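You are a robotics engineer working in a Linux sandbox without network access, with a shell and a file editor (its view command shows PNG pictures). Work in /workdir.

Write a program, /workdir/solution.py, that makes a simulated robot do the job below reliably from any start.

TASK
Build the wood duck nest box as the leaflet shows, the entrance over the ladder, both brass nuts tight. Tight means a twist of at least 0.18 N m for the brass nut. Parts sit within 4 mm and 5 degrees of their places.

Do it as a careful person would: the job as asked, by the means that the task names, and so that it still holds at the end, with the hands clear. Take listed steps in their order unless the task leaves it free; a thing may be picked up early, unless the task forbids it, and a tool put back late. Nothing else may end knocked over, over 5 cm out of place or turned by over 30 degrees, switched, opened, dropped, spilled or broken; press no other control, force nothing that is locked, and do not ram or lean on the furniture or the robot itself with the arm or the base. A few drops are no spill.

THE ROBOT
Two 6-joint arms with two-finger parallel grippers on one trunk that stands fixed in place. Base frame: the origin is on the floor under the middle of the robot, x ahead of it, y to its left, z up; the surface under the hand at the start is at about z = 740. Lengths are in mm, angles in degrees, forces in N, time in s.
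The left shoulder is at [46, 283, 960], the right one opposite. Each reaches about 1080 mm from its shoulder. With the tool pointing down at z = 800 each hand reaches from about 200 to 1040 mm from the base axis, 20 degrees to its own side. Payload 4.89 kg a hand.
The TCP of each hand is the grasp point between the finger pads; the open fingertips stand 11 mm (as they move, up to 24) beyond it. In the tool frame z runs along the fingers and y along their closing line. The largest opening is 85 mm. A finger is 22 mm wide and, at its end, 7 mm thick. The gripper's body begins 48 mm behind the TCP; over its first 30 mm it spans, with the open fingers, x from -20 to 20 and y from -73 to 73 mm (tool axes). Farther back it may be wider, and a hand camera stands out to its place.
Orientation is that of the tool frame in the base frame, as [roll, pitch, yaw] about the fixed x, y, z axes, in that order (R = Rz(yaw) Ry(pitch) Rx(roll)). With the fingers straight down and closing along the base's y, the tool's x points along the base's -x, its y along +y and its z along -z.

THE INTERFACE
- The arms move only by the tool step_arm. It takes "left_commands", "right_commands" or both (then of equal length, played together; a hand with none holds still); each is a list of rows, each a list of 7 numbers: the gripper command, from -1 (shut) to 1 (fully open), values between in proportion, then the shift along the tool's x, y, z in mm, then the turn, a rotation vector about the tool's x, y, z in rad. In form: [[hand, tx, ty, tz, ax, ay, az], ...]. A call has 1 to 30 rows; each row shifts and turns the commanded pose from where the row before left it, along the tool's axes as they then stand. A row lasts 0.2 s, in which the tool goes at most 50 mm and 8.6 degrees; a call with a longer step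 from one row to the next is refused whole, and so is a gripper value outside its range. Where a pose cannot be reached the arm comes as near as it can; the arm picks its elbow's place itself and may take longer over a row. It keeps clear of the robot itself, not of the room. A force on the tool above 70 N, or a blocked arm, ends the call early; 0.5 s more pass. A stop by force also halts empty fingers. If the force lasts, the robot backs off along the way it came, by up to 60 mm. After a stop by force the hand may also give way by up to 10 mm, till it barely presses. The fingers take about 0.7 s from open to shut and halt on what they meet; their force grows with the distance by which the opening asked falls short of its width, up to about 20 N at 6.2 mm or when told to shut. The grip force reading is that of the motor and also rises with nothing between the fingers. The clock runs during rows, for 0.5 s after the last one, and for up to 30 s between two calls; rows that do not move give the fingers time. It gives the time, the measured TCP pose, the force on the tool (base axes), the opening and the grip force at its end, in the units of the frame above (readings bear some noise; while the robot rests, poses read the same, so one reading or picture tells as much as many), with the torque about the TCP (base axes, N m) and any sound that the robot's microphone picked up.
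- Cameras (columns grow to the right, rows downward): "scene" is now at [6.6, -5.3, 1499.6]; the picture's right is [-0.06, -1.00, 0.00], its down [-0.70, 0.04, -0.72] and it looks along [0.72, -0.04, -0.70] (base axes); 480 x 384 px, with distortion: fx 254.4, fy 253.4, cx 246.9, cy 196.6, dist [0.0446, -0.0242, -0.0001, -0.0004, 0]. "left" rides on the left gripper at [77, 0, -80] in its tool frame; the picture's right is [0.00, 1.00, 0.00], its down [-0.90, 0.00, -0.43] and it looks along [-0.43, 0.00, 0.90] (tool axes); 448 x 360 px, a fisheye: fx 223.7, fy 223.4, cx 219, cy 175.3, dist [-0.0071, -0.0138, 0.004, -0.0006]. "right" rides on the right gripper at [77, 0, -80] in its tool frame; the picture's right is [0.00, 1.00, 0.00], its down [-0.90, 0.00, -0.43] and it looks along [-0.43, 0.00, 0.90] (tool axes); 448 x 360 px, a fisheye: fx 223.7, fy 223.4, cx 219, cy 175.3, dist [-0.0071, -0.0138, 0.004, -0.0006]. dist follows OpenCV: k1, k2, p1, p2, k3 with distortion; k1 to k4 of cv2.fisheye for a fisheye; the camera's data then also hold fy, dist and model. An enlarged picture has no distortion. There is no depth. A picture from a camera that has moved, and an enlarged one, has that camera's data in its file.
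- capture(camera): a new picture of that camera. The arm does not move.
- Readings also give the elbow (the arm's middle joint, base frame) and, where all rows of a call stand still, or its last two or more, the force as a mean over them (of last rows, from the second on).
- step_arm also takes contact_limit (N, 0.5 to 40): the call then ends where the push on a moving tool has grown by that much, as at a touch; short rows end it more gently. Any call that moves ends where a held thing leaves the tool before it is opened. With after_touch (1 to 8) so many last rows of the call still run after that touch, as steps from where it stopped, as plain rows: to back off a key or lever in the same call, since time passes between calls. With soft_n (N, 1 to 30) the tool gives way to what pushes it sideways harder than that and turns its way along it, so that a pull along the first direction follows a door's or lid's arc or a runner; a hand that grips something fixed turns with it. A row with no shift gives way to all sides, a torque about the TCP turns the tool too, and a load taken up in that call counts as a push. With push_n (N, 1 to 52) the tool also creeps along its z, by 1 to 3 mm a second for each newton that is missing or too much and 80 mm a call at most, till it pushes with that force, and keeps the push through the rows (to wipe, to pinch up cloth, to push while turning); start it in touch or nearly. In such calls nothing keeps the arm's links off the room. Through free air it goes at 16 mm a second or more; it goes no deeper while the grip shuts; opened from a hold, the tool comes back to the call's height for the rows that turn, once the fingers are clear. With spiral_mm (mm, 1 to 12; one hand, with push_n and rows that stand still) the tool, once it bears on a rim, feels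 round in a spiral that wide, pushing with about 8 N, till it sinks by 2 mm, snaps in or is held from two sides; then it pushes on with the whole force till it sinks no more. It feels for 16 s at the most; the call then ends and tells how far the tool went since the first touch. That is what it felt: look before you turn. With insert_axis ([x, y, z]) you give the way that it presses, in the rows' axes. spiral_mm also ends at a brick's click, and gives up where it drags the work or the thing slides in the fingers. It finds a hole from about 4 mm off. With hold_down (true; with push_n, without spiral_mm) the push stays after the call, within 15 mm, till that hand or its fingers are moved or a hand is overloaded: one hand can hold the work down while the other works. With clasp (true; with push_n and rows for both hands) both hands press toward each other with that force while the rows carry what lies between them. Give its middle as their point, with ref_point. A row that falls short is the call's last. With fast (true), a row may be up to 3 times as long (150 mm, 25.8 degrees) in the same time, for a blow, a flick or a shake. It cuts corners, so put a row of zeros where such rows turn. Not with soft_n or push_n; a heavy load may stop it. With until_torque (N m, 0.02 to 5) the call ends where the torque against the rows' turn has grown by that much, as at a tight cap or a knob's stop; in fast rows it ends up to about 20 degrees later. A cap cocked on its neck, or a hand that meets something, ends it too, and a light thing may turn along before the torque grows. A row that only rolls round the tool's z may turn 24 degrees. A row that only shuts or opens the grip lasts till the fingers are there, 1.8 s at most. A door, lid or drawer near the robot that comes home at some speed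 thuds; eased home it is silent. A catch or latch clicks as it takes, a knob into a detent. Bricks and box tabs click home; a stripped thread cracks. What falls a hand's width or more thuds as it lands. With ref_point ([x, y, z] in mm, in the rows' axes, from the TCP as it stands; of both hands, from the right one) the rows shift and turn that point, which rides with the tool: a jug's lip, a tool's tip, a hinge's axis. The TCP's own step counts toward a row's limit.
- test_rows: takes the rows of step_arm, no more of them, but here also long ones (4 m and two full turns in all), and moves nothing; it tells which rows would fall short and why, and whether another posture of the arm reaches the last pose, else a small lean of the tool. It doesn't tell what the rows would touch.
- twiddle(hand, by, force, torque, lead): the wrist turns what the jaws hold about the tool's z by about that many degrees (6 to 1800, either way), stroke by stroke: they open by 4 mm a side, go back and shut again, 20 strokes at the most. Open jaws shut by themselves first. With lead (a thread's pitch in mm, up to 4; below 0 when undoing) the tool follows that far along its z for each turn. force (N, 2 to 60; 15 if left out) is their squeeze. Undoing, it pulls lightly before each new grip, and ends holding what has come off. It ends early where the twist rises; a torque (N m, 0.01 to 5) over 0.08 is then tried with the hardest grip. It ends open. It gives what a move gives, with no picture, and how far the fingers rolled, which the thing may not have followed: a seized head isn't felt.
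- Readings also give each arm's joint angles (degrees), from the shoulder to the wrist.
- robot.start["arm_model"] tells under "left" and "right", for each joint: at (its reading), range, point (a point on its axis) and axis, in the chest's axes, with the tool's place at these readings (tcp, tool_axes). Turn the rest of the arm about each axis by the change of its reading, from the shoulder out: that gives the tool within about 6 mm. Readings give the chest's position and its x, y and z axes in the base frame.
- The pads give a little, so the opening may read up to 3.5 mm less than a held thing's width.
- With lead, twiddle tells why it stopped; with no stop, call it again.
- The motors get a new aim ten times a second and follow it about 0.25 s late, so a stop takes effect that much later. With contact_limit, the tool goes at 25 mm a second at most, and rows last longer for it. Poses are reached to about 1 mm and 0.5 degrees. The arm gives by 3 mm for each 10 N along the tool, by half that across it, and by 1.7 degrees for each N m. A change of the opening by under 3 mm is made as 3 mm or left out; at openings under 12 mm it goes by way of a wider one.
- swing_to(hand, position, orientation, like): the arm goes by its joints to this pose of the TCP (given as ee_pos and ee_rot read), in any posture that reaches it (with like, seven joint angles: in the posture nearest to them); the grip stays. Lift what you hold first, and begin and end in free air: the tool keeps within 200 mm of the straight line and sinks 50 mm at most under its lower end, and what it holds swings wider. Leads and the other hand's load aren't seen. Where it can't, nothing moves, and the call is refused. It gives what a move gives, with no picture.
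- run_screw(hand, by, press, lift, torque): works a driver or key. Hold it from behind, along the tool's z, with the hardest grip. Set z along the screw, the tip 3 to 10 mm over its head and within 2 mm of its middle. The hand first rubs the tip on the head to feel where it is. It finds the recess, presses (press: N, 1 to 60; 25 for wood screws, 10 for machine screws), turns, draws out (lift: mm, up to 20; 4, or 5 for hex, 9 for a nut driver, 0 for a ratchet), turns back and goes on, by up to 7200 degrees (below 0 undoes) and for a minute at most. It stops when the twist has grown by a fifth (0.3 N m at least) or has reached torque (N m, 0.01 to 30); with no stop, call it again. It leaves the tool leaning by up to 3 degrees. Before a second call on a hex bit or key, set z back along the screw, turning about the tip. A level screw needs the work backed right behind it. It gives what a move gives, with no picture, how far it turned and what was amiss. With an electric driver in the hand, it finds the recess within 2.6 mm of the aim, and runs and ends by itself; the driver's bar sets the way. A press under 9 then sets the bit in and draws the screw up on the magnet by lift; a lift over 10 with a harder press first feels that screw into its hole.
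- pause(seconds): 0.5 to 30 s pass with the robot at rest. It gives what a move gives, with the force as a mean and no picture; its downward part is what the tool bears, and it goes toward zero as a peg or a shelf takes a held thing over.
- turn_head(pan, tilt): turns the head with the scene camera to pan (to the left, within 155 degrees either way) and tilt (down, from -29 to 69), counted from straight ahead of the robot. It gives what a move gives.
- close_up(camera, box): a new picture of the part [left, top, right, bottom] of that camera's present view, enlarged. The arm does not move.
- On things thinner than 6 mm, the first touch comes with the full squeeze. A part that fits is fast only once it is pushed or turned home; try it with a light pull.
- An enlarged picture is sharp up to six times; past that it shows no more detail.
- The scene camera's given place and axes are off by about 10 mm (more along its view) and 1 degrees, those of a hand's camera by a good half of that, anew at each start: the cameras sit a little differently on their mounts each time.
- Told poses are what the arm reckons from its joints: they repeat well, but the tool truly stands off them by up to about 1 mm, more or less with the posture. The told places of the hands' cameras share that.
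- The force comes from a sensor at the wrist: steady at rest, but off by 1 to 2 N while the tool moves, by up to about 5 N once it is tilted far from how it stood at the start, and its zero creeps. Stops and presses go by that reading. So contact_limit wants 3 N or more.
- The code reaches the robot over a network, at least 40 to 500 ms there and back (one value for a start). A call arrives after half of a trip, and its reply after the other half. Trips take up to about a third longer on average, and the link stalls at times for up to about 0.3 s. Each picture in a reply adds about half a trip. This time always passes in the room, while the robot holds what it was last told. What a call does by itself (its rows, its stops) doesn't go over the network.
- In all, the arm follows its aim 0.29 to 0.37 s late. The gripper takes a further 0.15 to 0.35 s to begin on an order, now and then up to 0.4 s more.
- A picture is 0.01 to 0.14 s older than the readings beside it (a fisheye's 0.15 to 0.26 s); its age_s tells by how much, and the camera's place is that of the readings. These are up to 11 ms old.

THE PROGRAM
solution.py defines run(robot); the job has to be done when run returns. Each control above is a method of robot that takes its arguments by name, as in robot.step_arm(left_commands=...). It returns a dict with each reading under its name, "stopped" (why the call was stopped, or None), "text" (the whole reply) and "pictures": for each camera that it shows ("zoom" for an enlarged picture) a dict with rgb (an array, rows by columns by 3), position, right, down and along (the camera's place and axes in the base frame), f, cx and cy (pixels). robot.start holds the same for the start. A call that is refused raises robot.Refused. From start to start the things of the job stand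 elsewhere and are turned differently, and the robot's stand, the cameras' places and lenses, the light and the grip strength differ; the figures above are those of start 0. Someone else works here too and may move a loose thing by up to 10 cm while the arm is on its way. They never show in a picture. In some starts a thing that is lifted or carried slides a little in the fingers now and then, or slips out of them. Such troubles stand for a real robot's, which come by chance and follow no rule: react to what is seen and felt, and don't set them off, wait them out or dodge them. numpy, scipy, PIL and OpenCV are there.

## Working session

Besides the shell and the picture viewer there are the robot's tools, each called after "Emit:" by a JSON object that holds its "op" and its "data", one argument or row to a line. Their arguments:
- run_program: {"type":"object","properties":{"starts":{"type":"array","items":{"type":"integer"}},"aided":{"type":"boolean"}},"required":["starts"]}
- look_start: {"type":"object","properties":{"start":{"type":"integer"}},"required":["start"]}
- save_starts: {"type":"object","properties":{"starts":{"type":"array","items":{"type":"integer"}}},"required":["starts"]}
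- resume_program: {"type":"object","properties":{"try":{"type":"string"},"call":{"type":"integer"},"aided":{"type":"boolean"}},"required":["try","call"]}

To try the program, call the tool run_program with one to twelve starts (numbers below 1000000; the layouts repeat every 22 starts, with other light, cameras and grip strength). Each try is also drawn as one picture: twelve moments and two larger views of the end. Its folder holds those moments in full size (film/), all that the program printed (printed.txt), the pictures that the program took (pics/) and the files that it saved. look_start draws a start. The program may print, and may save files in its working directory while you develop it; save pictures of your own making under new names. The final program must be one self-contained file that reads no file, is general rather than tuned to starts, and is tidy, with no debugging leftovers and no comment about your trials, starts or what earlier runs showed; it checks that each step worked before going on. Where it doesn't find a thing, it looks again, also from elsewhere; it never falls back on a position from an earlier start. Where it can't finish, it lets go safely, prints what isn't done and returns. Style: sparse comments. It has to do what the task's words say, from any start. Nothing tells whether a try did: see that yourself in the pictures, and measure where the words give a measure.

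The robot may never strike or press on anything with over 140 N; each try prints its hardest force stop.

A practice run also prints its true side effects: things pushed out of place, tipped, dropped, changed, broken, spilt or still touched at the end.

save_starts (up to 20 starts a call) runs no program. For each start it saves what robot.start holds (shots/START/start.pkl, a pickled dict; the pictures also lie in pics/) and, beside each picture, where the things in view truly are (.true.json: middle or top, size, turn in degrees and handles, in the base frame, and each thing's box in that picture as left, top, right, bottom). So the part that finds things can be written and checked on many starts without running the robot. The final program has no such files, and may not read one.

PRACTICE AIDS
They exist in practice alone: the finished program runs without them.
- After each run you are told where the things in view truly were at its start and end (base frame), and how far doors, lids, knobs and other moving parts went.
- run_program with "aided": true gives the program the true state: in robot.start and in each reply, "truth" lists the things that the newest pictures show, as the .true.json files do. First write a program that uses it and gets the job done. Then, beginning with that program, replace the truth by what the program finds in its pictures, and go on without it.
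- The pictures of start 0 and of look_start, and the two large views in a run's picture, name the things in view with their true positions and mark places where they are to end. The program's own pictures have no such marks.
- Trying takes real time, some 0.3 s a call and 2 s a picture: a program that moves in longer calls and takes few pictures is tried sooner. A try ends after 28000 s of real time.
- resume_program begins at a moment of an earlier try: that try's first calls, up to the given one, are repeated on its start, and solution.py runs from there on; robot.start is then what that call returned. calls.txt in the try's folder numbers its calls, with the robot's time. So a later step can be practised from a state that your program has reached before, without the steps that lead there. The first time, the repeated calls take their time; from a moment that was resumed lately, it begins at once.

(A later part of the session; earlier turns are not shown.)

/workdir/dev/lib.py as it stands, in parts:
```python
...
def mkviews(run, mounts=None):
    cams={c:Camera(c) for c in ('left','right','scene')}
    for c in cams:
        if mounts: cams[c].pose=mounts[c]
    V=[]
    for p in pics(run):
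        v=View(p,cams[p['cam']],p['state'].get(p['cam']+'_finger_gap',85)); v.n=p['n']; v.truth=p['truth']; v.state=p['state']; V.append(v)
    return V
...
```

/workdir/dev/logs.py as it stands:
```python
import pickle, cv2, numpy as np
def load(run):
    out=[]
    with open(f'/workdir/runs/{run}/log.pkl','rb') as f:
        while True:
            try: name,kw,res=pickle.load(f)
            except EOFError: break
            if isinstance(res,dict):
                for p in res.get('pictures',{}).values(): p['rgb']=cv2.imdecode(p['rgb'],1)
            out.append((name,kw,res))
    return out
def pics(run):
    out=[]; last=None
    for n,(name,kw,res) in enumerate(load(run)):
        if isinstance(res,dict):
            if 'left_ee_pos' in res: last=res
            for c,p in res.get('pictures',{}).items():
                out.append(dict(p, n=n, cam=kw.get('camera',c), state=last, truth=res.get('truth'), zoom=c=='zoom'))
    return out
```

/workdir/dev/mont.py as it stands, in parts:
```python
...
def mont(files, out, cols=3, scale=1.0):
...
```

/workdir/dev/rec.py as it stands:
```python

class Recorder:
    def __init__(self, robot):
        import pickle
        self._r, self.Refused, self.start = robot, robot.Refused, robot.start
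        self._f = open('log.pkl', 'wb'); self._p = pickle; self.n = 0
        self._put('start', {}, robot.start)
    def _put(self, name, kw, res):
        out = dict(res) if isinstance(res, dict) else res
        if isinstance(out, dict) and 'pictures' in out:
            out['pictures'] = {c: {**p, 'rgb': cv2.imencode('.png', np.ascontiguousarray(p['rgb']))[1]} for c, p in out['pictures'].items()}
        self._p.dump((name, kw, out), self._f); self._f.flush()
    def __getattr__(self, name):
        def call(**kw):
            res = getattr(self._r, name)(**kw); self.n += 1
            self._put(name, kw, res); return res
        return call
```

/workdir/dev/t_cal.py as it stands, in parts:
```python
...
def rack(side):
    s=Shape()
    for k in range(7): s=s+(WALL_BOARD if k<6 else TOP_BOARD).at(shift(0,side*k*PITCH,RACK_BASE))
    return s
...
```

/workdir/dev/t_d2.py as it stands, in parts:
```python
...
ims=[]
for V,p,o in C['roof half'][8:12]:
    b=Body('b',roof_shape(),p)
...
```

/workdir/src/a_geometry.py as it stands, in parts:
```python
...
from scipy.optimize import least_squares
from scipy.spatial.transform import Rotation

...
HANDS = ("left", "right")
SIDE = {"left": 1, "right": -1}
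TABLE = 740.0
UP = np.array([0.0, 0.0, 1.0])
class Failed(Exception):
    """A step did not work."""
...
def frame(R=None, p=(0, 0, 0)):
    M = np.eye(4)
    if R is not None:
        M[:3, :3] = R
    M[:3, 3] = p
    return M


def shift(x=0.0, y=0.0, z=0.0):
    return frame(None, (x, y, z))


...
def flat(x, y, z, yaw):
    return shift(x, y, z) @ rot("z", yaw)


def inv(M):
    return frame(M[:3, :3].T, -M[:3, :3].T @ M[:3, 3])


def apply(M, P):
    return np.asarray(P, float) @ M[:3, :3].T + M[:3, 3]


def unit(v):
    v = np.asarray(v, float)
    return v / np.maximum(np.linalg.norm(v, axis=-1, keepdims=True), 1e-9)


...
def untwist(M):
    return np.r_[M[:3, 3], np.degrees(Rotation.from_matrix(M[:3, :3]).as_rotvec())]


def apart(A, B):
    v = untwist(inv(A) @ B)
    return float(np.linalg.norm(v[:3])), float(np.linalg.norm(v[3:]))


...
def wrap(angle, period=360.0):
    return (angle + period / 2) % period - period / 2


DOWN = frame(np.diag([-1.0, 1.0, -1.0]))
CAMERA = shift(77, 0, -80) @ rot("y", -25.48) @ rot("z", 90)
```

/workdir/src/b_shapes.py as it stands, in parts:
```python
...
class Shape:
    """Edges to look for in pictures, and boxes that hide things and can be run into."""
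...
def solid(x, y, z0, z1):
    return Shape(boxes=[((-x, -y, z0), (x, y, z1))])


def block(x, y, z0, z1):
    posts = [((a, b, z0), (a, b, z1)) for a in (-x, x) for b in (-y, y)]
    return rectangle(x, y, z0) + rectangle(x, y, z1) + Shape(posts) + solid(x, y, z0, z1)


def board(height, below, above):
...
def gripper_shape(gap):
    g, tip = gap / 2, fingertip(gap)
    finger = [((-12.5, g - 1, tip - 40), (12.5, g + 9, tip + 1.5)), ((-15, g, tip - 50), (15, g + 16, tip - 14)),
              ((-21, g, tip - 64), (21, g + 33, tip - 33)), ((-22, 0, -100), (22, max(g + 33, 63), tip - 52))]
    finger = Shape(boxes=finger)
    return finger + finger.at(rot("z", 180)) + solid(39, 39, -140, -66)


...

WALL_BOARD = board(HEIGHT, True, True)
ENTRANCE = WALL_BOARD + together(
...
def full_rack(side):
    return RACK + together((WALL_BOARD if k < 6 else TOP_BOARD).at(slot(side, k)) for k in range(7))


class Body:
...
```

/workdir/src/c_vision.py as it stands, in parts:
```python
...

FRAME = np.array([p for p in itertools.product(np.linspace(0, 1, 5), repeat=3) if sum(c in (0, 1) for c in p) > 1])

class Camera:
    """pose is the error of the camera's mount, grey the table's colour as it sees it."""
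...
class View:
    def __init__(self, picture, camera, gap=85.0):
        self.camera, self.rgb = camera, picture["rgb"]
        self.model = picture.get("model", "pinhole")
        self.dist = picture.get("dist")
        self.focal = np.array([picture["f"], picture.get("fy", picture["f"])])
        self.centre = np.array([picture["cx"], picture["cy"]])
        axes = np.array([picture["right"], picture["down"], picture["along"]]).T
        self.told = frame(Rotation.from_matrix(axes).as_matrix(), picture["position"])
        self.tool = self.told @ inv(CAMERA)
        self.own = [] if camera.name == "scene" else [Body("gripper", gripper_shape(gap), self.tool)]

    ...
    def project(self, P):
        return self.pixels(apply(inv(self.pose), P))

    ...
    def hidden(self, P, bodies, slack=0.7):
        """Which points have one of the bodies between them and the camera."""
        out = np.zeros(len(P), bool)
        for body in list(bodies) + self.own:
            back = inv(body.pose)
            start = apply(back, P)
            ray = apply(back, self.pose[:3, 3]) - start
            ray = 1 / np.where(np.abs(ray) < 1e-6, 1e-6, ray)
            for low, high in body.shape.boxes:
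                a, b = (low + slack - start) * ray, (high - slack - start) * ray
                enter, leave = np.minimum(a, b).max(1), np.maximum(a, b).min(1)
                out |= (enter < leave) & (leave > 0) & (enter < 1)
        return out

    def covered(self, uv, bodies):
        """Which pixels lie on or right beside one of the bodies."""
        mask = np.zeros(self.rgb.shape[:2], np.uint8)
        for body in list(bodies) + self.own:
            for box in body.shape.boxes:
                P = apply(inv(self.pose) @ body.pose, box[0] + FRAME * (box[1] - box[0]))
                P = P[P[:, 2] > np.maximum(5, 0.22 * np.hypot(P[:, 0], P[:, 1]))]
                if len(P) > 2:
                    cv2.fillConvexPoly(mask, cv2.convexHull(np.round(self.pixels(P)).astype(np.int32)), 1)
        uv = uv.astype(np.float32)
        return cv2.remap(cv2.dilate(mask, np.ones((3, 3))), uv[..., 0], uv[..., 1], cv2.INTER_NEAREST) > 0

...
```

```bash
cd /workdir; cat > src/e_arms.py <<'EOF'


# ---------------------------------------------------------------- the arms' reach and bulk

UPPER, FORE, INSET, WRIST, TOOL = 425.0, 392.0, 134.0, 100.0, 242.0
FAR = 40.0


def dot(a, b):
    return (a * b).sum(-1)


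class Boxes:
    """Oriented boxes: centres (..., 3), axes (..., 3, 3) and half sizes (..., 3)."""

    def __init__(self, centre, axes, half):
        self.centre, self.axes, self.half = centre, axes, np.broadcast_to(half, centre.shape)

    @classmethod
    def of(cls, shape, poses):
        R, low, high = poses[..., None, :3, :3], shape.boxes[:, 0], shape.boxes[:, 1]
        centre = (R @ (low + high)[..., None] / 2)[..., 0] + poses[..., None, :3, 3]
        return cls(centre, np.broadcast_to(R, centre.shape + (3,)), (high - low) / 2)

    @classmethod
    def join(cls, parts):
        return cls(np.concatenate([p.centre for p in parts], -2), np.concatenate([p.axes for p in parts], -3),
                   np.concatenate([p.half for p in parts], -2))

    def extent(self):
        return (np.abs(self.axes) @ self.half[..., None])[..., 0]

    def distance(self, fixed):
        """For each set of these boxes, a lower bound of its distance from the fixed ones (FAR at most)."""
        out, own, other = np.full(len(self.centre), FAR), self.extent(), fixed.extent()
        low, high = (self.centre - own).min(0), (self.centre + own).max(0)
        a, b = np.nonzero(((low[:, None] < fixed.centre + other + FAR)
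                           & (high[:, None] > fixed.centre - other - FAR)).all(-1))
        n, pair = np.nonzero((np.abs(self.centre[:, a] - fixed.centre[b]) < own[:, a] + other[b] + FAR).all(-1))
        a, b = a[pair], b[pair]
        A, ha, hb = self.axes[n, a].transpose(0, 2, 1), self.half[n, a], fixed.half[b]
        R, t = A @ fixed.axes[b], (A @ (fixed.centre[b] - self.centre[n, a])[..., None])[..., 0]
        size, p, q = np.abs(R), [1, 2, 0], [2, 0, 1]
        faces = np.c_[np.abs(t) - ha - dot(size, hb[:, None]),
                      np.abs((R * t[..., None]).sum(1)) - hb - (size * ha[..., None]).sum(1)]
        edges = (np.abs(t[:, q, None] * R[:, p] - t[:, p, None] * R[:, q])
                 - ha[:, p, None] * size[:, q] - ha[:, q, None] * size[:, p]
                 - hb[:, None, p] * size[:, :, q] - hb[:, None, q] * size[:, :, p])
        edges = np.where(size < 0.999, edges / np.sqrt(np.maximum(1 - R * R, 1e-4)), -1e3)
        np.minimum.at(out, n, np.maximum(faces.max(1, initial=-1e3), edges.max((1, 2), initial=-1e3)))
        return out


class Arm:
    """Closed-form kinematics; the right arm is the mirror image of the left."""

    def __init__(self, hand, start):
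        model = start["arm_model"][hand]
        self.mirror = np.array([1.0, SIDE[hand], 1.0])
        self.base = np.add(start["chest position"], model["point"][0])
        self.limits = np.delete(np.array(model["range"]), 2, axis=0)

    def joints(self, M):
        """Joint angles for tool poses, and the room left to the nearest limit (below 0: out of reach)."""
        x, z = M[..., :3, 0] * self.mirror, M[..., :3, 2] * self.mirror
        W = (M[..., :3, 3] - self.base) * self.mirror - TOOL * z
        a = np.arctan2(W[..., 1], W[..., 0]) + np.arcsin(INSET / np.maximum(np.hypot(W[..., 0], W[..., 1]), INSET))
        u = np.stack([np.cos(a), np.sin(a), 0 * a], -1)
        n = np.cross(UP, u)
        e = unit(np.cross(z, n))
        P = W - WRIST * e
        span = np.hypot(dot(P, u), P[..., 2])
        bend = np.arccos(np.clip((span ** 2 - UPPER ** 2 - FORE ** 2) / (2 * UPPER * FORE), -1, 1))
        lift = np.arctan2(dot(P, u), P[..., 2]) - np.arctan2(FORE * np.sin(bend), UPPER + FORE * np.cos(bend))
        q = np.degrees(np.stack([-a, lift, bend, lift + bend - np.arctan2(dot(e, u), e[..., 2]),
                                 np.arccos(np.clip(-dot(z, n), -1, 1)),
                                 np.arctan2(dot(np.cross(e, x), z), -dot(e, x))], -1))
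        q[..., 3] = wrap(q[..., 3] - 13.5) + 103.5
        room = np.minimum(q - self.limits[:, 0], self.limits[:, 1] - q).min(-1)
        return q, np.min([room, UPPER + FORE - span, 70 - np.abs(q[..., 4] - 90), span - 250], axis=0)

    def chain(self, q):
        q = np.radians(q)[..., None]
        u = np.concatenate([np.cos(q[..., 0, :]), -np.sin(q[..., 0, :]), 0 * q[..., 0, :]], -1)
        n, slope = np.cross(UP, u), np.cumsum(q[..., 1:4, :] * [[1], [1], [-1]], axis=-2) + [[0], [0], [np.pi / 2]]
        upper, fore, e = (np.sin(slope[..., k, :]) * u + np.cos(slope[..., k, :]) * UP for k in range(3))
        z = np.sin(q[..., 4, :]) * np.cross(n, e) - np.cos(q[..., 4, :]) * n
        x = np.sin(q[..., 5, :]) * np.cross(z, e) - np.cos(q[..., 5, :]) * e
        return [v * self.mirror for v in (n, upper, fore, e, z, x)]

    def tool(self, q):
        n, upper, fore, e, z, x = self.chain(q)
        M = np.zeros(q.shape[:-1] + (4, 4))
        tcp = self.base + UPPER * upper + FORE * fore - INSET * n + WRIST * e + TOOL * z
        M[..., :3, :], M[..., 3, 3] = np.stack([x, np.cross(z, x), z, tcp], -1), 1
        return M

    def links(self, q):
        n, upper, fore, e, z, _ = self.chain(q)
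        elbow = self.base + UPPER * upper
        end = elbow + FORE * fore
        bars = [(self.base - 138 * n, upper, n, -60, UPPER + 60, 62), (elbow, fore, n, -60, FORE, 50),
                (end, -n, fore, -60, INSET + 45, 44), (end - INSET * n, e, n, -62, WRIST + 45, 44),
                (end - INSET * n + WRIST * e, z, e, -62, 105, 42)]
        return Boxes(np.stack([p + d * (a + b) / 2 for p, d, _, a, b, _ in bars], -2),
                     np.stack([np.stack([d, s, np.cross(d, s)], -1) for _, d, s, *_ in bars], -3),
                     np.array([((b - a) / 2, r, r) for *_, a, b, r in bars]))


def between(A, B, count):
    """Poses on the straight way from A to B, both included."""
    part = np.linspace(0, 1, count + 1)[:, None] if np.isscalar(count) else np.asarray(count)[:, None]
    v, M = untwist(inv(A) @ B), np.tile(np.eye(4), (len(part), 1, 1))
    M[:, :3, :3], M[:, :3, 3] = Rotation.from_rotvec(np.radians(v[3:]) * part).as_matrix(), v[:3] * part
    return A @ M


def strides(poses):
    """Shift (mm) and turn (rotation vector, rad) from each pose to the next, in the tool's axes."""
    back = poses[:-1, :3, :3].transpose(0, 2, 1)
    return np.c_[(back @ np.diff(poses[:, :3, 3], axis=0)[..., None])[..., 0],
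                 Rotation.from_matrix(back @ poses[1:, :3, :3]).as_rotvec()]


def paced(poses, step=45.0, turn=8.0):
    """Picks one pose for each row from a fine path, easing in and out."""
    v = strides(poses)
    effort = np.r_[0, np.cumsum(np.maximum(np.linalg.norm(v[:, :3], axis=1) / step,
                                           np.degrees(np.linalg.norm(v[:, 3:], axis=1)) / turn) + 1e-9)]
    count = math.ceil(effort[-1] + 0.9)
    speed = np.minimum(np.minimum(np.arange(count), np.arange(count)[::-1]) + 0.55, 1)
    at = np.interp(np.cumsum(speed) / speed.sum() * effort[-1], effort, np.arange(len(poses)))
    index = np.minimum(at.astype(int), len(poses) - 2)
    return np.array([between(poses[i], poses[i + 1], [t - i])[0] for i, t in zip(index, at)])
EOF
cat > src/f_rig.py <<'EOF'


# ---------------------------------------------------------------- moving and looking

class Lost(Failed):
    """The part is no longer in the hand."""


class Rig:
    """The robot, with what is known of the things around it and in its hands."""

    def __init__(self, robot):
        self.robot, self.state = robot, robot.start
        self.arms = {h: Arm(h, robot.start) for h in HANDS}
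        self.cameras = {name: Camera(name) for name in HANDS + ("scene",)}
        self.opening = dict.fromkeys(HANDS, 85.0)
        self.held = dict.fromkeys(HANDS)
        self.table = Body("table", solid(600, 900, -60, 0), shift(1100, 0, TABLE))
        self.things = []

    def call(self, name, **arguments):
        try:
            self.state = getattr(self.robot, name)(**arguments)
        except self.robot.Refused as why:
            raise Failed(f"{name} was refused: {why}") from why
        for hand in HANDS:
            if self.held[hand]:
                body, grip = self.held[hand]
                body.pose = self.tool(hand) @ inv(grip)
        return self.state["stopped"]

    def tool(self, hand):
        turn = Rotation.from_euler("xyz", self.state[f"{hand}_ee_rot"], degrees=True)
        return frame(turn.as_matrix(), self.state[f"{hand}_ee_pos"])

    def gap(self, hand):
        return self.state[f"{hand}_finger_gap"]

    def force(self, hand):
        return np.array(self.state.get(f"{hand}_mean force", self.state[f"{hand}_wrist_force"]))

    # -- planning

    def bulk(self, hand, poses, gap, load=None):
        arm = self.arms[hand]
        parts = [arm.links(arm.joints(poses)[0]), Boxes.of(gripper_shape(gap) + CAMERA_CASE, poses)]
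        return Boxes.join(parts + ([Boxes.of(load[0].shape, poses @ inv(load[1]))] if load else []))

    def obstacles(self, without=(), other_than=None):
        """The table and the things on it; with other_than, also the other arm."""
        parts = [Boxes.of(b.shape, b.pose) for b in [self.table] + self.things if b not in without]
        if other_than:
            hand = HANDS[other_than == "left"]
            parts.append(self.bulk(hand, self.tool(hand), self.gap(hand)))
        return Boxes.join(parts)

    def clearance(self, hand, poses, gap, obstacles, load=None):
        chunks = np.array_split(poses, len(poses) // 250 + 1)
        return np.concatenate([self.bulk(hand, c, gap, load).distance(obstacles) for c in chunks if len(c)] or [[]])

    def route(self, hand, start, goal, gap, load, obstacles):
        """A fine path of tool poses that keeps clear of the obstacles, or None."""
        arm = self.arms[hand]
        ends, room = arm.joints(np.array([start, goal]))
        if room[1] < 0:
            return None
        stations = np.array([
            shift(*(unit((arm.base - M[:3, 3]) * (1, 1, 0)) * pull + (0, side, up))) @ M
            for M in arm.tool(np.linspace(*ends, 3)) for up in (0, 50, 120, 220, 330, 450)
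            for pull in (0, 90, 200, 330) for side in (0, 130 * arm.mirror[1])])
        q, room = arm.joints(stations)
        q = np.r_[ends, q[room > 3]]
        poses = arm.tool(q)
        free = self.clearance(hand, poses, gap, obstacles, load)
        keep = np.r_[True, True, free[2:] > 22]
        q, tcp = q[keep], poses[keep, :3, 3]
        cost = np.maximum(np.linalg.norm(tcp[:, None] - tcp, axis=2) / 45, np.abs(q[:, None] - q).max(2) / 8) + 1.0
        legs = {}
        for _ in range(250):
            length, before = dijkstra(cost, indices=0, return_predecessors=True)
            if not np.isfinite(length[1]):
                break
            nodes = [1]
            while nodes[0]:
                nodes.insert(0, before[nodes[0]])
            for i, j in zip(nodes, nodes[1:]):
                if (i, j) not in legs:
                    path = arm.tool(np.linspace(q[i], q[j], int(cost[i, j] * 3)))
                    away = np.linalg.norm(path[:, None, :3, 3] - tcp[:2], axis=2)
                    needed = np.minimum((free[:2] - 1.5 + 0.12 * away).min(1), 20)
                    if (self.clearance(hand, path, gap, obstacles, load) < needed).any():
                        cost[i, j] = np.inf
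                        break
                    legs[i, j] = path
            else:
                return [legs[leg] for leg in zip(nodes, nodes[1:])]
        return None

    # -- moving

    def play(self, hand, poses, opening=None, rest=0, **options):
        """Sends the tool through the poses, one a row; gives the reason if it was stopped."""
        if opening is not None:
            self.opening[hand] = opening
        moves = np.r_[strides(np.r_[[self.tool(hand)], poses]), np.zeros((rest, 6))]
        rows = [[self.opening[hand] / 42.5 - 1, *map(float, move)] for move in moves]
        for k in range(0, len(rows), 30):
            stopped = self.call("step_arm", **{f"{hand}_commands": rows[k:k + 30]}, **options)
            if self.held[hand] and self.gap(hand) < 4:
                body, self.held[hand] = self.held[hand][0], None
                raise Lost(f"the {body.name} slipped out of the {hand} hand")
            if stopped:
                return stopped
        return None

    def straight(self, start, goal, step=30.0):
        return paced(between(start, goal, 1), step, step / 5.5)

    def line(self, hand, goal, step=30.0, **options):
        return self.play(hand, self.straight(self.tool(hand), goal, step), **options)

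    def go(self, hand, goal, opening=None, by=(), rest=1):
        """Moves straight through the poses in by, then round all obstacles to the goal."""
        start, poses = self.tool(hand), []
        for pose in by:
            poses.append(self.straight(start, pose))
            start = pose
        load = self.held[hand]
        obstacles = self.obstacles([load[0]] if load else [], hand)
        legs = self.route(hand, start, goal, max(self.gap(hand), opening or 0), load, obstacles)
        if legs is None:
            raise Failed(f"no clear way for the {hand} arm")
        poses += [paced(leg) for leg in legs]
        stopped = self.play(hand, np.concatenate(poses), opening, rest)
        if stopped:
            raise Failed(f"the {hand} arm was stopped on its way: {stopped}")

    def grip(self, hand, opening):
        self.opening[hand] = opening
        self.call("step_arm", **{f"{hand}_commands": [[opening / 42.5 - 1, 0, 0, 0, 0, 0, 0]]})
        return self.gap(hand)

    # -- looking

    def look(self, name, at=None):
        """A picture from that camera; with at (points), enlarged to show them."""
        gap = self.gap(name) if name in HANDS else 85.0
        if at is None:
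            return View(self.robot.capture(camera=name)["pictures"][name], self.cameras[name], gap)
        view = self.expected(name)
        size, uv = np.array(view.rgb.shape[1::-1]), view.project(np.asarray(at, float).reshape(-1, 3))
        low, high = np.clip([uv.min(0) - 6, uv.max(0) + 6], 0, size)
        half = np.clip((high - low) / 2, 30, 125)
        middle = np.clip((low + high) / 2, half, size - half)
        box = [int(v) for v in np.r_[middle - half, middle + half]]
        return View(self.robot.close_up(camera=name, box=box)["pictures"]["zoom"], self.cameras[name], gap)

    def expected(self, name, tool=None):
        """The geometry of that camera's whole view, now or with the tool at that pose."""
        view = View(self.robot.start["pictures"][name], self.cameras[name], self.gap(name) if name in HANDS else 85.0)
        if name in HANDS:
            view.own[0].pose = self.tool(name) if tool is None else tool
            view.told = view.own[0].pose @ CAMERA
        return view
EOF
python - <<'EOF'
s=open('/workdir/src/a_geometry.py').read()
s=s.replace("from scipy.spatial","from scipy.sparse.csgraph import dijkstra\nfrom scipy.spatial")
open('/workdir/src/a_geometry.py','w').write(s)
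s=open('/workdir/src/b_shapes.py').read()
s=s.replace("WALL_BOARD = board(","CAMERA_CASE = Shape(boxes=[((30, -25, -125), (100, 25, -68))])\nWALL_BOARD = board(")
open('/workdir/src/b_shapes.py','w').write(s)
EOF
cat > dev/build.sh <<'EOF'
#!/bin/bash
# usage: build.sh [extra files...]  -> /workdir/solution.py
cd /workdir; cat src/[a-y]_*.py "$@" > solution.py; python -c "import ast;ast.parse(open('solution.py').read())"; wc -l solution.py
EOF
chmod +x dev/build.sh
cat > dev/x_look.py <<'EOF'

def look_pose(eye, target, right):
    z = unit(np.array(target, float) - eye); x = np.array(right, float); x = unit(x - z * (x @ z))
    return frame(np.array([x, np.cross(z, x), z]).T, eye) @ inv(CAMERA)
def run(robot):
    robot = Recorder(robot); rig=Rig(robot)
    rig.things=[Body('r',full_rack(s),shift(740,335*s,740)) for s in (1,-1)]
    rig.go('left',shift(600,150,1080)@DOWN)
    rig.go('right',look_pose(np.array([600.,-230,1200]),(580,150,1200),(1,0,0)))
    rig.look('right'); rig.look('right',[(450,150,1050),(700,150,1350)])
    rig.go('left',flat(600,150,1080,90)@DOWN,30)
    rig.look('right',[(450,150,1050),(700,150,1350)])
    rig.go('right',shift(500,-500,1100)@DOWN)
    rig.go('left',look_pose(np.array([740.,640,880]),(740,467,815),(1,0,0)),85)
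    for X in ((740,467,830),(806,467,815)): rig.look('left',[X])
    rig.go('left',flat(636,-139,840,0)@DOWN)
    rig.look('left',[(636,-139,750)])
EOF
dev/build.sh dev/rec.py dev/x_look.py
cd dev; cat > t_kin.py <<'EOF'
from lib import *
st=pickle.load(open('../shots/0/start.pkl','rb'))
class Fake:
    Refused=RuntimeError
    def __init__(s): s.start=st
rig=Rig(Fake())
for h in HANDS:
    q,room=rig.arms[h].joints(rig.tool(h)); print(q,room,st[h+'_joint angles'],apart(rig.arms[h].tool(q),rig.tool(h)))
    Q=np.random.uniform([-60,0,20,20,30,-170],[60,80,120,180,150,170],(1000,6)); M=rig.arms[h].tool(Q); q,room=rig.arms[h].joints(M); print(np.abs(q-Q)[room>0].max(),(room>0).mean(), np.linalg.det(M).min())
rig.things=[Body('r',full_rack(s),shift(740,335*s,740)) for s in (1,-1)]
t=time.time(); ob=rig.obstacles((), 'left'); print(ob.centre.shape)
print(rig.clearance('left',np.array([shift(740,335,z)@DOWN for z in (900,870,850,845,835)]),30,ob),time.time()-t)
t=time.time(); legs=rig.route('left',shift(740,50,800)@DOWN,flat(740,600,800,90)@DOWN,85,None,ob); print([l[-1,:3,3] for l in legs],[len(paced(l)) for l in legs],time.time()-t)
print(np.linalg.norm(strides(np.concatenate([legs[0][:1]]+[paced(l) for l in legs]))[:,:3],axis=1))
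print(len(rig.straight(np.eye(4),shift(1))),rig.straight(np.eye(4),shift(70))[:,0,3],rig.straight(np.eye(4),np.eye(4))[:,0,3])
EOF
python t_kin.py
```

```text
903 solution.py
[ 5.77 16.83 79.73 96.56 90.    5.77] 70.0 [5.8, 16.8, 0.0, 79.8, 96.6, 90.0, 5.8] (1.1368683772161603e-13, 4.4649736680326e-15)
2.8421709430404007e-13 1.0 0.999999999999999
[-16.95   2.72 109.15 111.87  90.   -16.95] 54.84999641274949 [-16.9, 2.7, 0.0, 109.1, 111.9, 90.0, -17.0] (1.2710574864626038e-13, 1.441896990275396e-14)
2.2026824808563106e-13 1.0 0.9999999999999988
(84, 3)
[ 15.76   5.5    0.26  -4.74 -11.5 ] 0.0014715194702148438
[array([740.,  50., 850.]), array([740., 180., 920.]), array([794.99, 462.13, 920.3 ]), array([740., 600., 800.])] [3, 5, 8, 7] 0.19118022918701172
[13.1  23.81 13.1  19.85 36.09 36.09 36.09 19.85 22.41 40.75 40.75 40.75 40.75 40.75 40.75 22.41 17.85 32.2  31.87 31.5  31.1  30.69 16.7 ]
1 [12.42 35.   57.58 70.  ] [0.]
```

Emit:
{"op": "run_program", "data": {
  "starts": [0],
  "aided": true
}}

```text
start 0: the program ran to its end; ended at 31 s after 12 calls; force stops 0; side effects: nest board41 is still touched; picture: runs/009_start0/film.png
truly, at the start (base frame, mm): nest box floor middle [805.0, -7.0, 777.0], turned -90.0 degrees; wall board middle [740.0, 247.0, 804.0], turned 0.0 degrees; wall board middle [740.0, -247.0, 804.0], turned 0.0 degrees; wall board middle [740.0, 291.0, 804.0], turned 0.0 degrees; wall board middle [740.0, -291.0, 804.0], turned 0.0 degrees; wall board middle [740.0, 335.0, 804.0], turned 0.0 degrees; wall board middle [740.0, -335.0, 804.0], turned 0.0 degrees; wall board middle [740.0, 379.0, 804.0], turned 0.0 degrees; wall board middle [740.0, -379.0, 804.0], turned 0.0 degrees; entrance board middle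 [740.0, 203.0, 804.0], turned 0.0 degrees; wall board middle [740.0, -203.0, 804.0], turned 0.0 degrees; wall board middle [740.0, 423.0, 804.0], turned 0.0 degrees; wall board middle [740.0, -423.0, 804.0], turned 0.0 degrees; top board middle [740.0, 467.0, 795.0], turned 0.0 degrees; top board middle [740.0, -467.0, 795.0], turned 0.0 degrees; duckling ladder middle [619.0, 17.0, 749.0], turned -5.0 degrees
truly, at the end (base frame, mm): nest box floor middle [805.0, -7.0, 777.0], turned -90.0 degrees; wall board middle [740.0, 247.0, 804.0], turned 0.0 degrees; wall board middle [740.0, -247.0, 804.0], turned 0.0 degrees; wall board middle [740.0, 291.0, 804.0], turned 0.0 degrees; wall board middle [740.0, -291.0, 804.0], turned 0.0 degrees; wall board middle [740.0, 335.0, 804.0], turned 0.0 degrees; wall board middle [740.0, -335.0, 804.0], turned 0.0 degrees; wall board middle [740.0, 379.0, 804.0], turned 0.0 degrees; wall board middle [740.0, -379.0, 804.0], turned 0.0 degrees; entrance board middle [740.0, 203.0, 804.0], turned 0.0 degrees; wall board middle [740.0, -203.0, 804.0], turned 0.0 degrees; wall board middle [740.0, 423.0, 804.0], turned 0.0 degrees; wall board middle [740.0, -423.0, 804.0], turned 0.0 degrees; top board middle [740.0, 467.0, 795.0], turned 0.0 degrees; top board middle [740.0, -467.0, 795.0], turned 0.0 degrees; duckling ladder middle [619.0, 17.0, 749.0], turned -5.0 degrees
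```

```bash
cd /workdir/dev; python - <<'EOF'
from lib import *
F=pickle.load(open('found.pkl','rb'))['006_start0']
V=mkviews('009_start0',F['mounts'])[3:]
ims=[]
for v in V[1:3]:
    im=cv2.resize(v.rgb[...,::-1].copy(),None,fx=2,fy=2,interpolation=cv2.INTER_CUBIC)
    M=frame(Rotation.from_euler('xyz',v.state['left_ee_rot'],degrees=True).as_matrix(),v.state['left_ee_pos'])
    rig_arm=Arm('left',load('009_start0')[0][2]); B=Boxes.join([rig_arm.links(rig_arm.joints(M)[0]),Boxes.of(gripper_shape(v.state['left_finger_gap'])+CAMERA_CASE,M)])
    im=(255*(im/255.)**.6).astype('u1')
    for c,A,h in zip(B.centre[2:],B.axes[2:],B.half[2:]):
        for e in block(1,1,-1,1).edges:
            p=(v.project(c+(e*h)@A.T)*2+.5).astype(int); cv2.line(im,tuple(p[0]),tuple(p[1]),(0,255,0),1)
    ims.append(im)
mont(ims,'v/a.png',2)
mont([v.rgb[...,::-1] for v in V[3:]],'v/b.png',3,1.3)
EOF
```

```text
(no output)
```

View /workdir/dev/v/a.png

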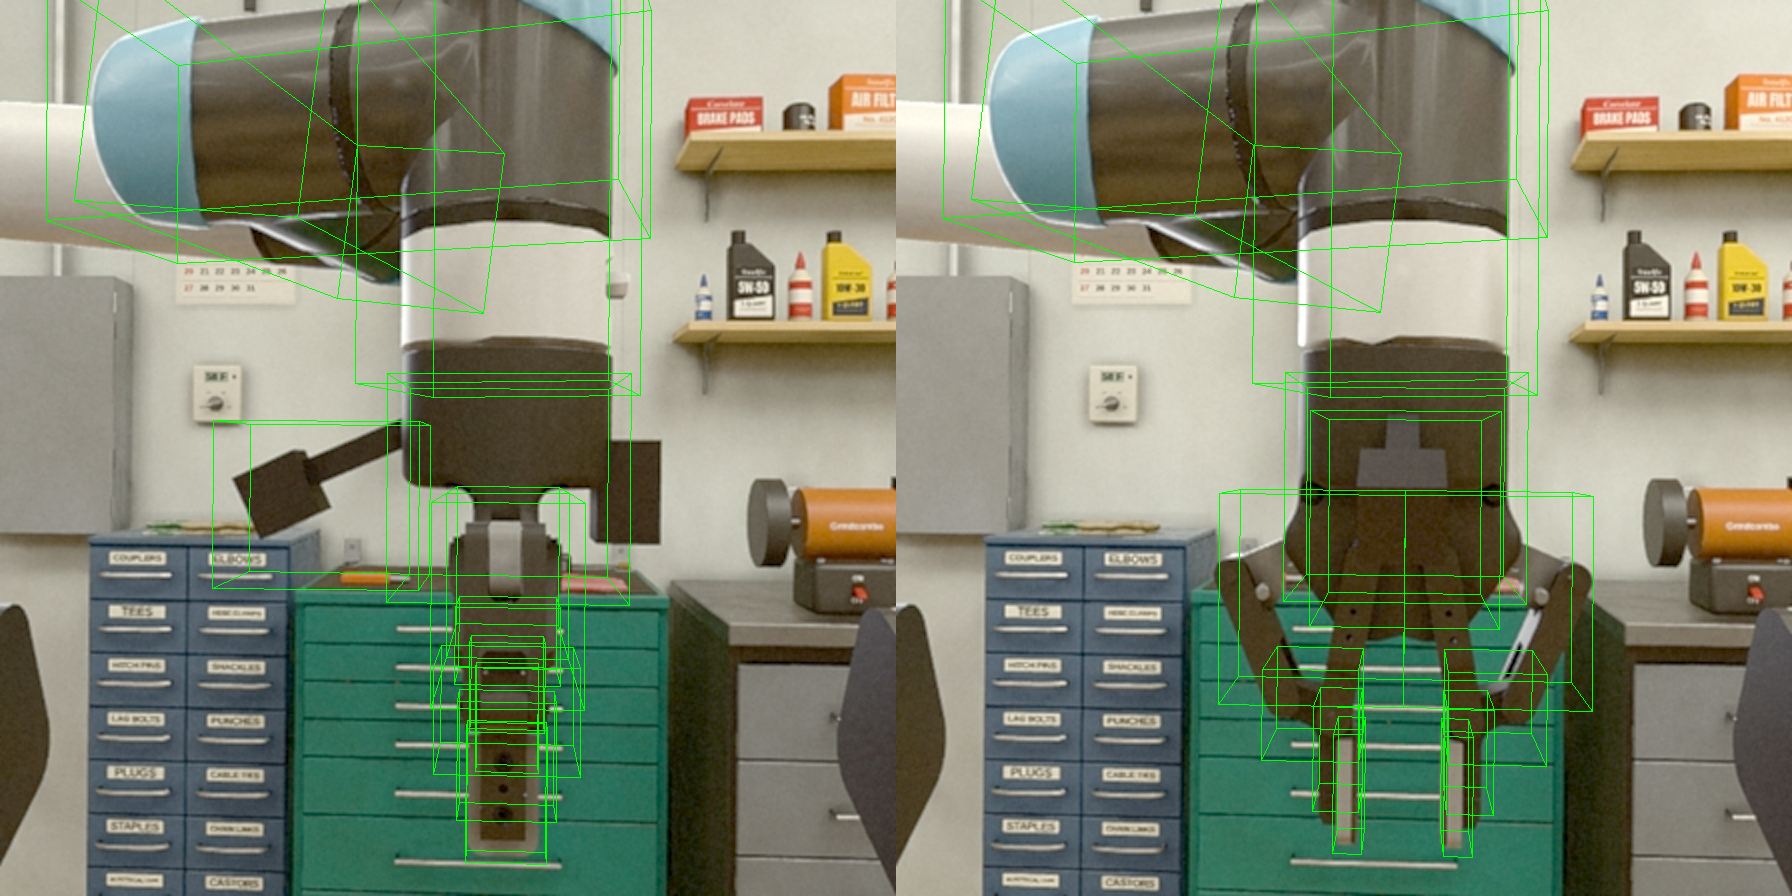

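View /workdir/dev/v/b.png

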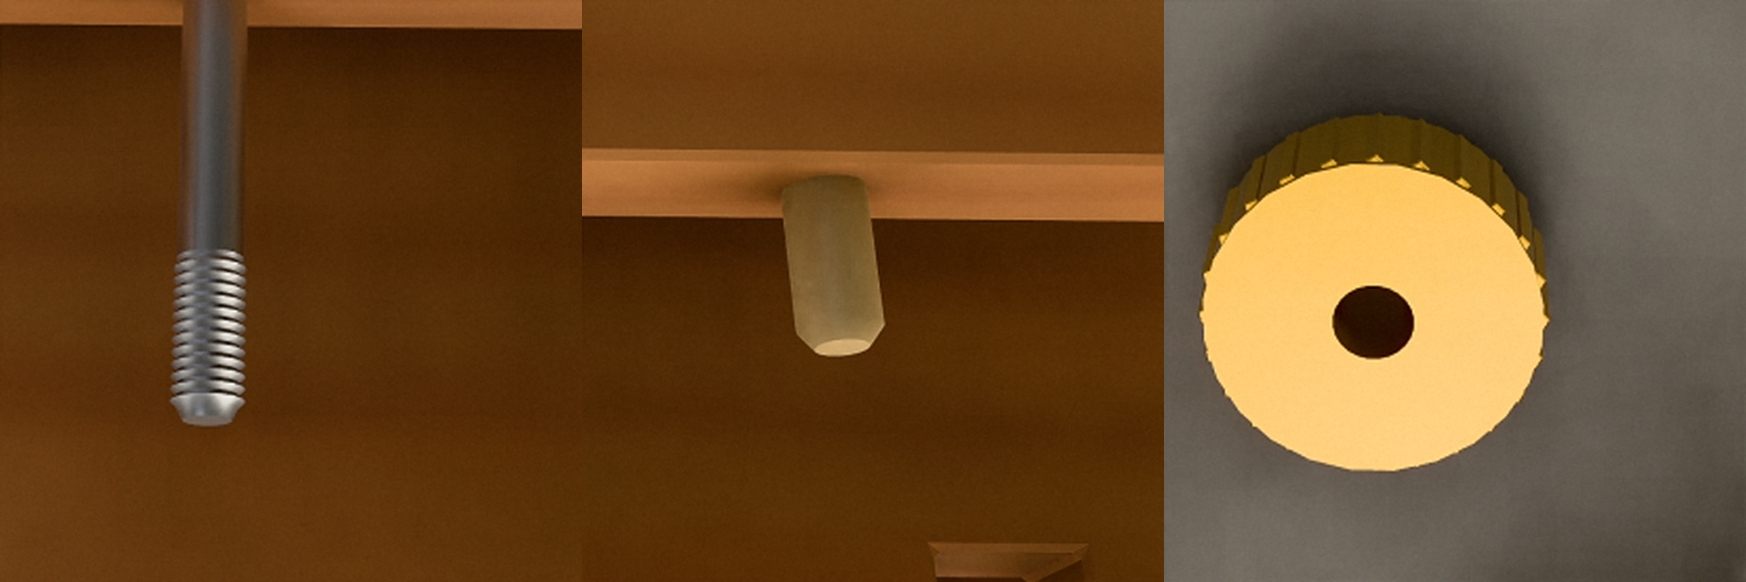

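```bash
cd /workdir; cat > src/b_shapes.py <<'EOF'


# ---------------------------------------------------------------- shapes of the kit and the gripper

LENGTH, THICK, HEIGHT = 250.0, 15.0, 110.0
WALL, NOTCH, CHAMFER = 97.5, 9.0, 3.0
PLATE, SOCKET = 19.0, 75.0
DOWEL, STUD = 66.0, 37.0
PITCH, RACK_BASE, RACK_SIDE = 44.0, 9.0, 335.0


class Shape:
    """Edges to look for in pictures, and boxes (poses, half sizes) that hide things and can be run into."""

    def __init__(self, edges=(), poses=(), halves=()):
        self.edges = np.array(edges, float).reshape(-1, 2, 3)
        self.poses = np.array(poses, float).reshape(-1, 4, 4)
        self.halves = np.array(halves, float).reshape(-1, 3)

    def __add__(self, other):
        return Shape(np.r_[self.edges, other.edges], np.r_[self.poses, other.poses], np.r_[self.halves, other.halves])

    def at(self, M):
        return Shape(apply(M, self.edges), M @ self.poses, self.halves)


def together(shapes):
    return sum(shapes, Shape())


def loop(points):
    return Shape([(points[i - 1], points[i]) for i in range(len(points))])


def rectangle(x, y, z):
    return loop([(-x, -y, z), (x, -y, z), (x, y, z), (-x, y, z)])


def ellipse(rx, ry, z, n):
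    t = np.arange(n) * 2 * np.pi / n
    grow = 2 / (1 + math.cos(np.pi / n))
    return loop(np.c_[grow * rx * np.cos(t), grow * ry * np.sin(t), np.full(n, z)])


def cuboid(low, high):
    return Shape((), shift(*np.add(low, high) / 2), np.subtract(high, low) / 2)


def solid(x, y, z0, z1):
    return cuboid((-x, -y, z0), (x, y, z1))


def block(x, y, z0, z1):
    posts = [((a, b, z0), (a, b, z1)) for a in (-x, x) for b in (-y, y)]
    return rectangle(x, y, z0) + rectangle(x, y, z1) + Shape(posts) + solid(x, y, z0, z1)


def cylinder(r, z0, z1):
    return together(solid(0.97 * r, 0.26 * r, z0, z1).at(rot("z", a)) for a in range(0, 180, 30))


def pair(shape, x):
    return shape.at(shift(-x)) + shape.at(shift(x))


def board(height, below, above):
    end, t, deep = LENGTH / 2, THICK / 2, HEIGHT / 4
    a, b = WALL - NOTCH, WALL + NOTCH

    def rim(z, inward, notched):
        if not notched:
            return [(end, z)]
        c, d = z + inward * CHAMFER, z + inward * deep
        return [(a - CHAMFER, z), (a, c), (a, d), (b, d), (b, c), (b + CHAMFER, z), (end, z)]

    half = rim(0, 1, below) + rim(height, -1, above)[::-1]
    outline = half + [(-x, z) for x, z in half[::-1]]
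    faces = together(loop([(x, y, z) for x, z in outline]) for y in (-t, t))
    across = Shape([((x, -t, z), (x, t, z)) for x, z in outline if abs(x) in (a, b, end)])
    return (faces + across + solid(a, t, 0, height) + solid(end, t, deep * below, height - deep * above)
            + pair(solid((end - b) / 2, t, 0, height), (end + b) / 2))


def peg(r, top, z0, z1):
    return ellipse(top, top, z1, 8) + solid(r, r, z0, z1 - 1.5)


def fingertip(gap):
    """How far the fingertips stand beyond the TCP."""
    return math.sqrt(57.5 ** 2 - (gap / 2 - 5.7) ** 2) - 33


@functools.lru_cache(maxsize=64)
def gripper_shape(gap):
    g, tip = gap / 2, fingertip(gap)
    finger = (cuboid((-11.5, g, tip - 40), (11.5, g + 8, tip)) + cuboid((-14, g, tip - 50), (14, g + 14, tip - 10))
              + cuboid((-15, g, tip - 64), (15, g + 31, tip - 35))
              + cuboid((-20, g - 2, tip - 70), (20, g + 12, tip - 40))
              + cuboid((-20, 0, -85), (20, max(g + 31, 62), -48)) + cuboid((-15, g, -50), (15, g + 42, tip - 58)))
    return (finger + finger.at(rot("z", 180)) + solid(21, 44, -95, -48) + solid(38, 38, -140, -88)
            + cuboid((58, -17, -106), (96, 17, -70)) + cuboid((36, -7, -120), (62, 7, -95))
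            + cuboid((-58, -45, -108), (-30, 45, -66)))


WALL_BOARD = board(HEIGHT, True, True)
ENTRANCE = WALL_BOARD + together(ellipse(50, 38.5, y, 28).at(shift(z=55) @ rot("x", 90)) for y in (-7.5, 7.5))
TOP_BOARD = board(HEIGHT / 2, True, False) + pair(peg(4, 2.5, 55, 73), DOWEL) + peg(3, 2, 55, 55 + STUD)
RACK = solid(80, 157, 0, RACK_BASE) + pair(solid(10, 153, 0, 31), 58)

# half: the outline's half sides; level: the height it shows at; period: the turn that leaves it alike (0: any)
Kind = collections.namedtuple("Kind", "name shape colour half level period")
FLOOR = Kind("floor", block(125, 125, 0, PLATE)
             + pair(board(HEIGHT / 2, False, True).at(flat(0, 0, PLATE, 90)), WALL)
             + (block(31.8, 11.8, PLATE, 44) + rectangle(25.6, 5.6, 44)).at(shift(y=SOCKET)),
             "cedar", (125, 125), 25, 360)
LADDER = Kind("ladder", block(100, 25, 4, 14)
              + together(block(4, 25, z, z + 4).at(shift(23.1 * k - 52.2)) for k in range(7) for z in (0, 14)),
              "pale", (100, 25), 12, 360)
ROOF = Kind("roof half", block(140, 64, 0, 12) + block(64.5, 10, 12, 31) + pair(ellipse(4.6, 4.6, 12, 10), WALL),
            "green", (140, 64), 8, 180)
BATTEN = Kind("batten", block(140, 22.1, 0, 12) + pair(ellipse(3.6, 3.6, 12, 10), WALL), "pale", (140, 22), 9, 180)
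NUT = Kind("nut", ellipse(14, 14, 0, 16) + ellipse(14, 14, 15, 16) + ellipse(3.2, 3.2, 15, 8) + cylinder(14, 0, 15),
           "brass", (14, 14), 10, 0)


def slot(side, k):
    """Where the k-th board from the middle of the table stands in its rack."""
    return shift(0, side * (k - 3) * PITCH, RACK_BASE)


def full_rack(side):
    return RACK + together((WALL_BOARD if k < 6 else TOP_BOARD).at(slot(side, k)) for k in range(7))


class Body:
    def __init__(self, name, shape, pose, kind=None):
        self.name, self.shape, self.pose, self.kind = name, shape, pose, kind
EOF
python - <<'EOF'
s=open('/workdir/src/c_vision.py').read()
a=s.index('        for body in list(bodies) + self.own:\n            back'); b=s.index('        return out\n',a)
s=s[:a]+'''        for body in list(bodies) + self.own:
            for pose, half in zip(body.pose @ body.shape.poses, body.shape.halves - slack):
                start = (P - pose[:3, 3]) @ pose[:3, :3]
                ray = (eye - pose[:3, 3]) @ pose[:3, :3] - start
                ray = 1 / np.where(np.abs(ray) < 1e-6, 1e-6, ray)
                a, b = (-half - start) * ray, (half - start) * ray
                enter, leave = np.minimum(a, b).max(1), np.maximum(a, b).min(1)
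                out |= (enter < leave) & (leave > 0) & (enter < 1)
'''+s[b:]
s=s.replace("        out = np.zeros(len(P), bool)\n","        out, eye = np.zeros(len(P), bool), self.pose[:3, 3]\n")
s=s.replace('''            for box in body.shape.boxes:
                P = apply(inv(self.pose) @ body.pose, box[0] + FRAME * (box[1] - box[0]))
''','''            for pose, half in zip(inv(self.pose) @ body.pose @ body.shape.poses, body.shape.halves):
                P = apply(pose, FRAME * half)
''')
s=s.replace("itertools.product(np.linspace(0, 1, 5), repeat=3) if sum(c in (0, 1) for c in p) > 1]","itertools.product(np.linspace(-1, 1, 5), repeat=3) if np.isin(p, (-1, 1)).sum() > 1]")
s=s.replace('''[Body("gripper", gripper_shape(gap), self.tool)]''','''[Body("gripper", fingers_shape(gap), self.tool)]''')
open('/workdir/src/c_vision.py','w').write(s)
s=open('/workdir/src/b_shapes.py').read()
a=s.index('@functools.lru_cache'); b=s.index('WALL_BOARD = ')
s=s[:a]+'''def fingers_shape(gap):
    g, tip = gap / 2, fingertip(gap)
    finger = (cuboid((-11.5, g, tip - 40), (11.5, g + 8, tip)) + cuboid((-14, g, tip - 50), (14, g + 14, tip - 10))
              + cuboid((-15, g, tip - 64), (15, g + 31, tip - 35)) + cuboid((-20, g, tip - 70), (20, g + 12, tip - 40))
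              + cuboid((-15, g, -65), (15, min(g + 42, 74), tip - 56)))
    return finger + finger.at(rot("z", 180)) + solid(20, max(g + 31, 62), -85, -48)


HAND_BODY = (solid(21, 44, -95, -48) + solid(38, 38, -140, -88) + cuboid((-58, -45, -108), (-30, 45, -66))
             + cuboid((58, -17, -106), (96, 17, -70)) + cuboid((36, -7, -120), (62, 7, -95)))
'''+s[b:]
open('/workdir/src/b_shapes.py','w').write(s)
s=open('/workdir/src/e_arms.py').read()
a=s.index('        R, low, high = poses'); b=s.index('    @classmethod\n    def join')
s=s[:a]+'''        M = poses[..., None, :, :] @ shape.poses
        return cls(M[..., :3, 3], M[..., :3, :3], shape.halves)

'''+s[b:]
open('/workdir/src/e_arms.py','w').write(s)
s=open('/workdir/src/f_rig.py').read()
s=s.replace("gripper_shape(gap) + CAMERA_CASE","fingers_shape(gap) + HAND_BODY")
s=s.replace('''        keep = np.r_[True, True, free[2:] > 22]''','''        if free[1] < 0:
            return None
        keep = np.r_[True, True, free[2:] > 22]''')
open('/workdir/src/f_rig.py','w').write(s)
EOF
cat > dev/x_look.py <<'EOF'

def look_pose(eye, target, right):
    z = unit(np.array(target, float) - eye); x = np.array(right, float); x = unit(x - z * (x @ z))
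    return frame(np.array([x, np.cross(z, x), z]).T, eye) @ inv(CAMERA)
def show(rig,h,tag):
    s=rig.state; print(tag,s['clock'],s[h+'_ee_pos'],s[h+'_wrist_force'],s[h+'_wrist_torque'],s[h+'_finger_gap'],s['stopped'])
def run(robot):
    robot = Recorder(robot); rig=Rig(robot)
    rig.things=[Body('r',full_rack(s),shift(740,335*s,740)) for s in (1,-1)]
    rig.go('left',flat(600,150,1080,-90)@DOWN)
    rig.go('right',look_pose(np.array([600.,-230,1200]),(580,150,1200),(1,0,0)))
    rig.look('right',[(450,150,1050),(700,150,1350)])
    rig.go('left',shift(480,620,1130)@DOWN)
    roof=flat(1056.1,-231.3,740,77.4); h='right'
    rig.things.append(Body('roof',ROOF.shape,roof))
    T=roof@shift(0,42,12)@rot('z',-90)@rot('y',-32)@DOWN@shift(0,0,-fingertip(60)); T=shift(0,0,6)@T
    print(rig.arms[h].joints(T))
    rig.go(h,shift(0,0,20)@T,60); show(rig,h,'hover'); rig.look(h)
    rig.line(h,shift(0,0,-8)@T,4,contact_limit=8,rest=0); show(rig,h,'touch')
    rig.call('pause',seconds=0.5); show(rig,h,'pause')
    for k in range(3):
        rig.line(h,shift(-20,0,0)@rig.tool(h),10); show(rig,h,'drag'); rig.look(h)
    rig.line(h,shift(0,0,60)@rig.tool(h),20,rest=1); show(rig,h,'up'); rig.look(h)
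    rig.go(h,shift(480,-620,1130)@DOWN)
    rig.look('scene',[(900,-50,740),(1200,-450,740)])
EOF
dev/build.sh dev/rec.py dev/x_look.py; cd dev; python t_kin.py; python - <<'EOF'
from lib import *
st=pickle.load(open('../shots/0/start.pkl','rb'))
class Fake:
    Refused=RuntimeError
    def __init__(s): s.start=st
rig=Rig(Fake()); rig.things=[Body('r',full_rack(s),shift(740,335*s,740)) for s in (1,-1)]
roof=flat(1056.1,-231.3,740,77.4); h='right'
rig.things.append(Body('roof',ROOF.shape,roof))
T=roof@shift(0,42,12)@rot('z',-90)@rot('y',-32)@DOWN@shift(0,0,-fingertip(60)); T=shift(0,0,6)@T
print(T,rig.arms[h].joints(T), rig.clearance(h,np.array([T,shift(0,0,20)@T,shift(-60,0,20)@T]),60,rig.obstacles()))
EOF
```

```text
904 solution.py
[ 5.77 16.83 79.73 96.56 90.    5.77] 70.0 [5.8, 16.8, 0.0, 79.8, 96.6, 90.0, 5.8] (1.1368683772161603e-13, 4.4649736680326e-15)
2.0250467969162855e-13 1.0 0.999999999999999
[-16.95   2.72 109.15 111.87  90.   -16.95] 54.84999641274949 [-16.9, 2.7, 0.0, 109.1, 111.9, 90.0, -17.0] (1.2710574864626038e-13, 1.441896990275396e-14)
2.4868995751603507e-13 1.0 0.9999999999999989
(90, 3)
[17.26  7.5   2.26 -2.74 -9.5 ] 0.001504659652709961
[array([740.,  50., 850.]), array([740., 180., 920.]), array([794.99, 462.13, 920.3 ]), array([740., 600., 800.])] [3, 5, 8, 7] 0.2166593074798584
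[13.1  23.81 13.1  19.85 36.09 36.09 36.09 19.85 22.41 40.75 40.75 40.75 40.75 40.75 40.75 22.41 17.85 32.2  31.87 31.5  31.1  30.69 16.7 ]
1 [12.42 35.   57.58 70.  ] [0.]
[[  -0.83    0.22    0.52 1005.23]
 [   0.18    0.98   -0.12 -219.93]
 [  -0.53    0.     -0.85  774.21]
 [   0.      0.      0.      1.  ]] (array([  6.48,  70.9 ,  44.89, 146.35,  99.98,  16.35]), np.float64(41.10377320844768)) [ -0.09   2.25 -22.2 ]
```

```bash
cd /workdir; sed -i "s/rot('z',-90)@rot('y',-32)/rot('z',90)@rot('y',28)/" dev/x_look.py; dev/build.sh dev/rec.py dev/x_look.py; cd dev; python - <<'EOF'
from lib import *
st=pickle.load(open('../shots/0/start.pkl','rb'))
class Fake:
    Refused=RuntimeError
    def __init__(s): s.start=st
rig=Rig(Fake()); rig.things=[Body('r',full_rack(s),shift(740,335*s,740)) for s in (1,-1)]
roof=flat(1056.1,-231.3,740,77.4); h='right'
rig.things.append(Body('roof',ROOF.shape,roof))
T=roof@shift(0,42,12)@rot('z',90)@rot('y',28)@DOWN@shift(0,0,-fingertip(60)); T=shift(0,0,6)@T
print(T,rig.arms[h].joints(np.array([T,shift(0,0,20)@T,shift(-60,0,60)@T])), rig.clearance(h,np.array([T,shift(0,0,20)@T,shift(-40,0,3)@T,shift(-60,0,3)@T]),60,rig.obstacles()))
EOF
```

```text
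904 solution.py
[[   0.86   -0.22    0.46 1006.35]
 [  -0.19   -0.98   -0.1  -220.18]
 [   0.47    0.     -0.88  774.88]
 [   0.      0.      0.      1.  ]] (array([[   6.14,   71.65,   40.87,  139.26,   98.67, -163.33],
       [   6.14,   70.13,   40.94,  137.79,   98.67, -163.33],
       [   6.6 ,   57.87,   59.86,  144.39,   98.88, -162.91]]), array([11.67, 11.67, 12.09])) [  0.6   20.6   -4.04 -20.41]
```

```bash
cd /workdir; python - <<'EOF'
s=open('dev/x_look.py').read()
s=s.replace("for k in range(3):\n        rig.line(h,shift(-20,0,0)@rig.tool(h),10)","for d in ((-22,0),(0,25),(0,25)):\n        rig.line(h,shift(*d)@rig.tool(h),8)")
open('dev/x_look.py','w').write(s)
EOF
dev/build.sh dev/rec.py dev/x_look.py
```

```text
904 solution.py
```

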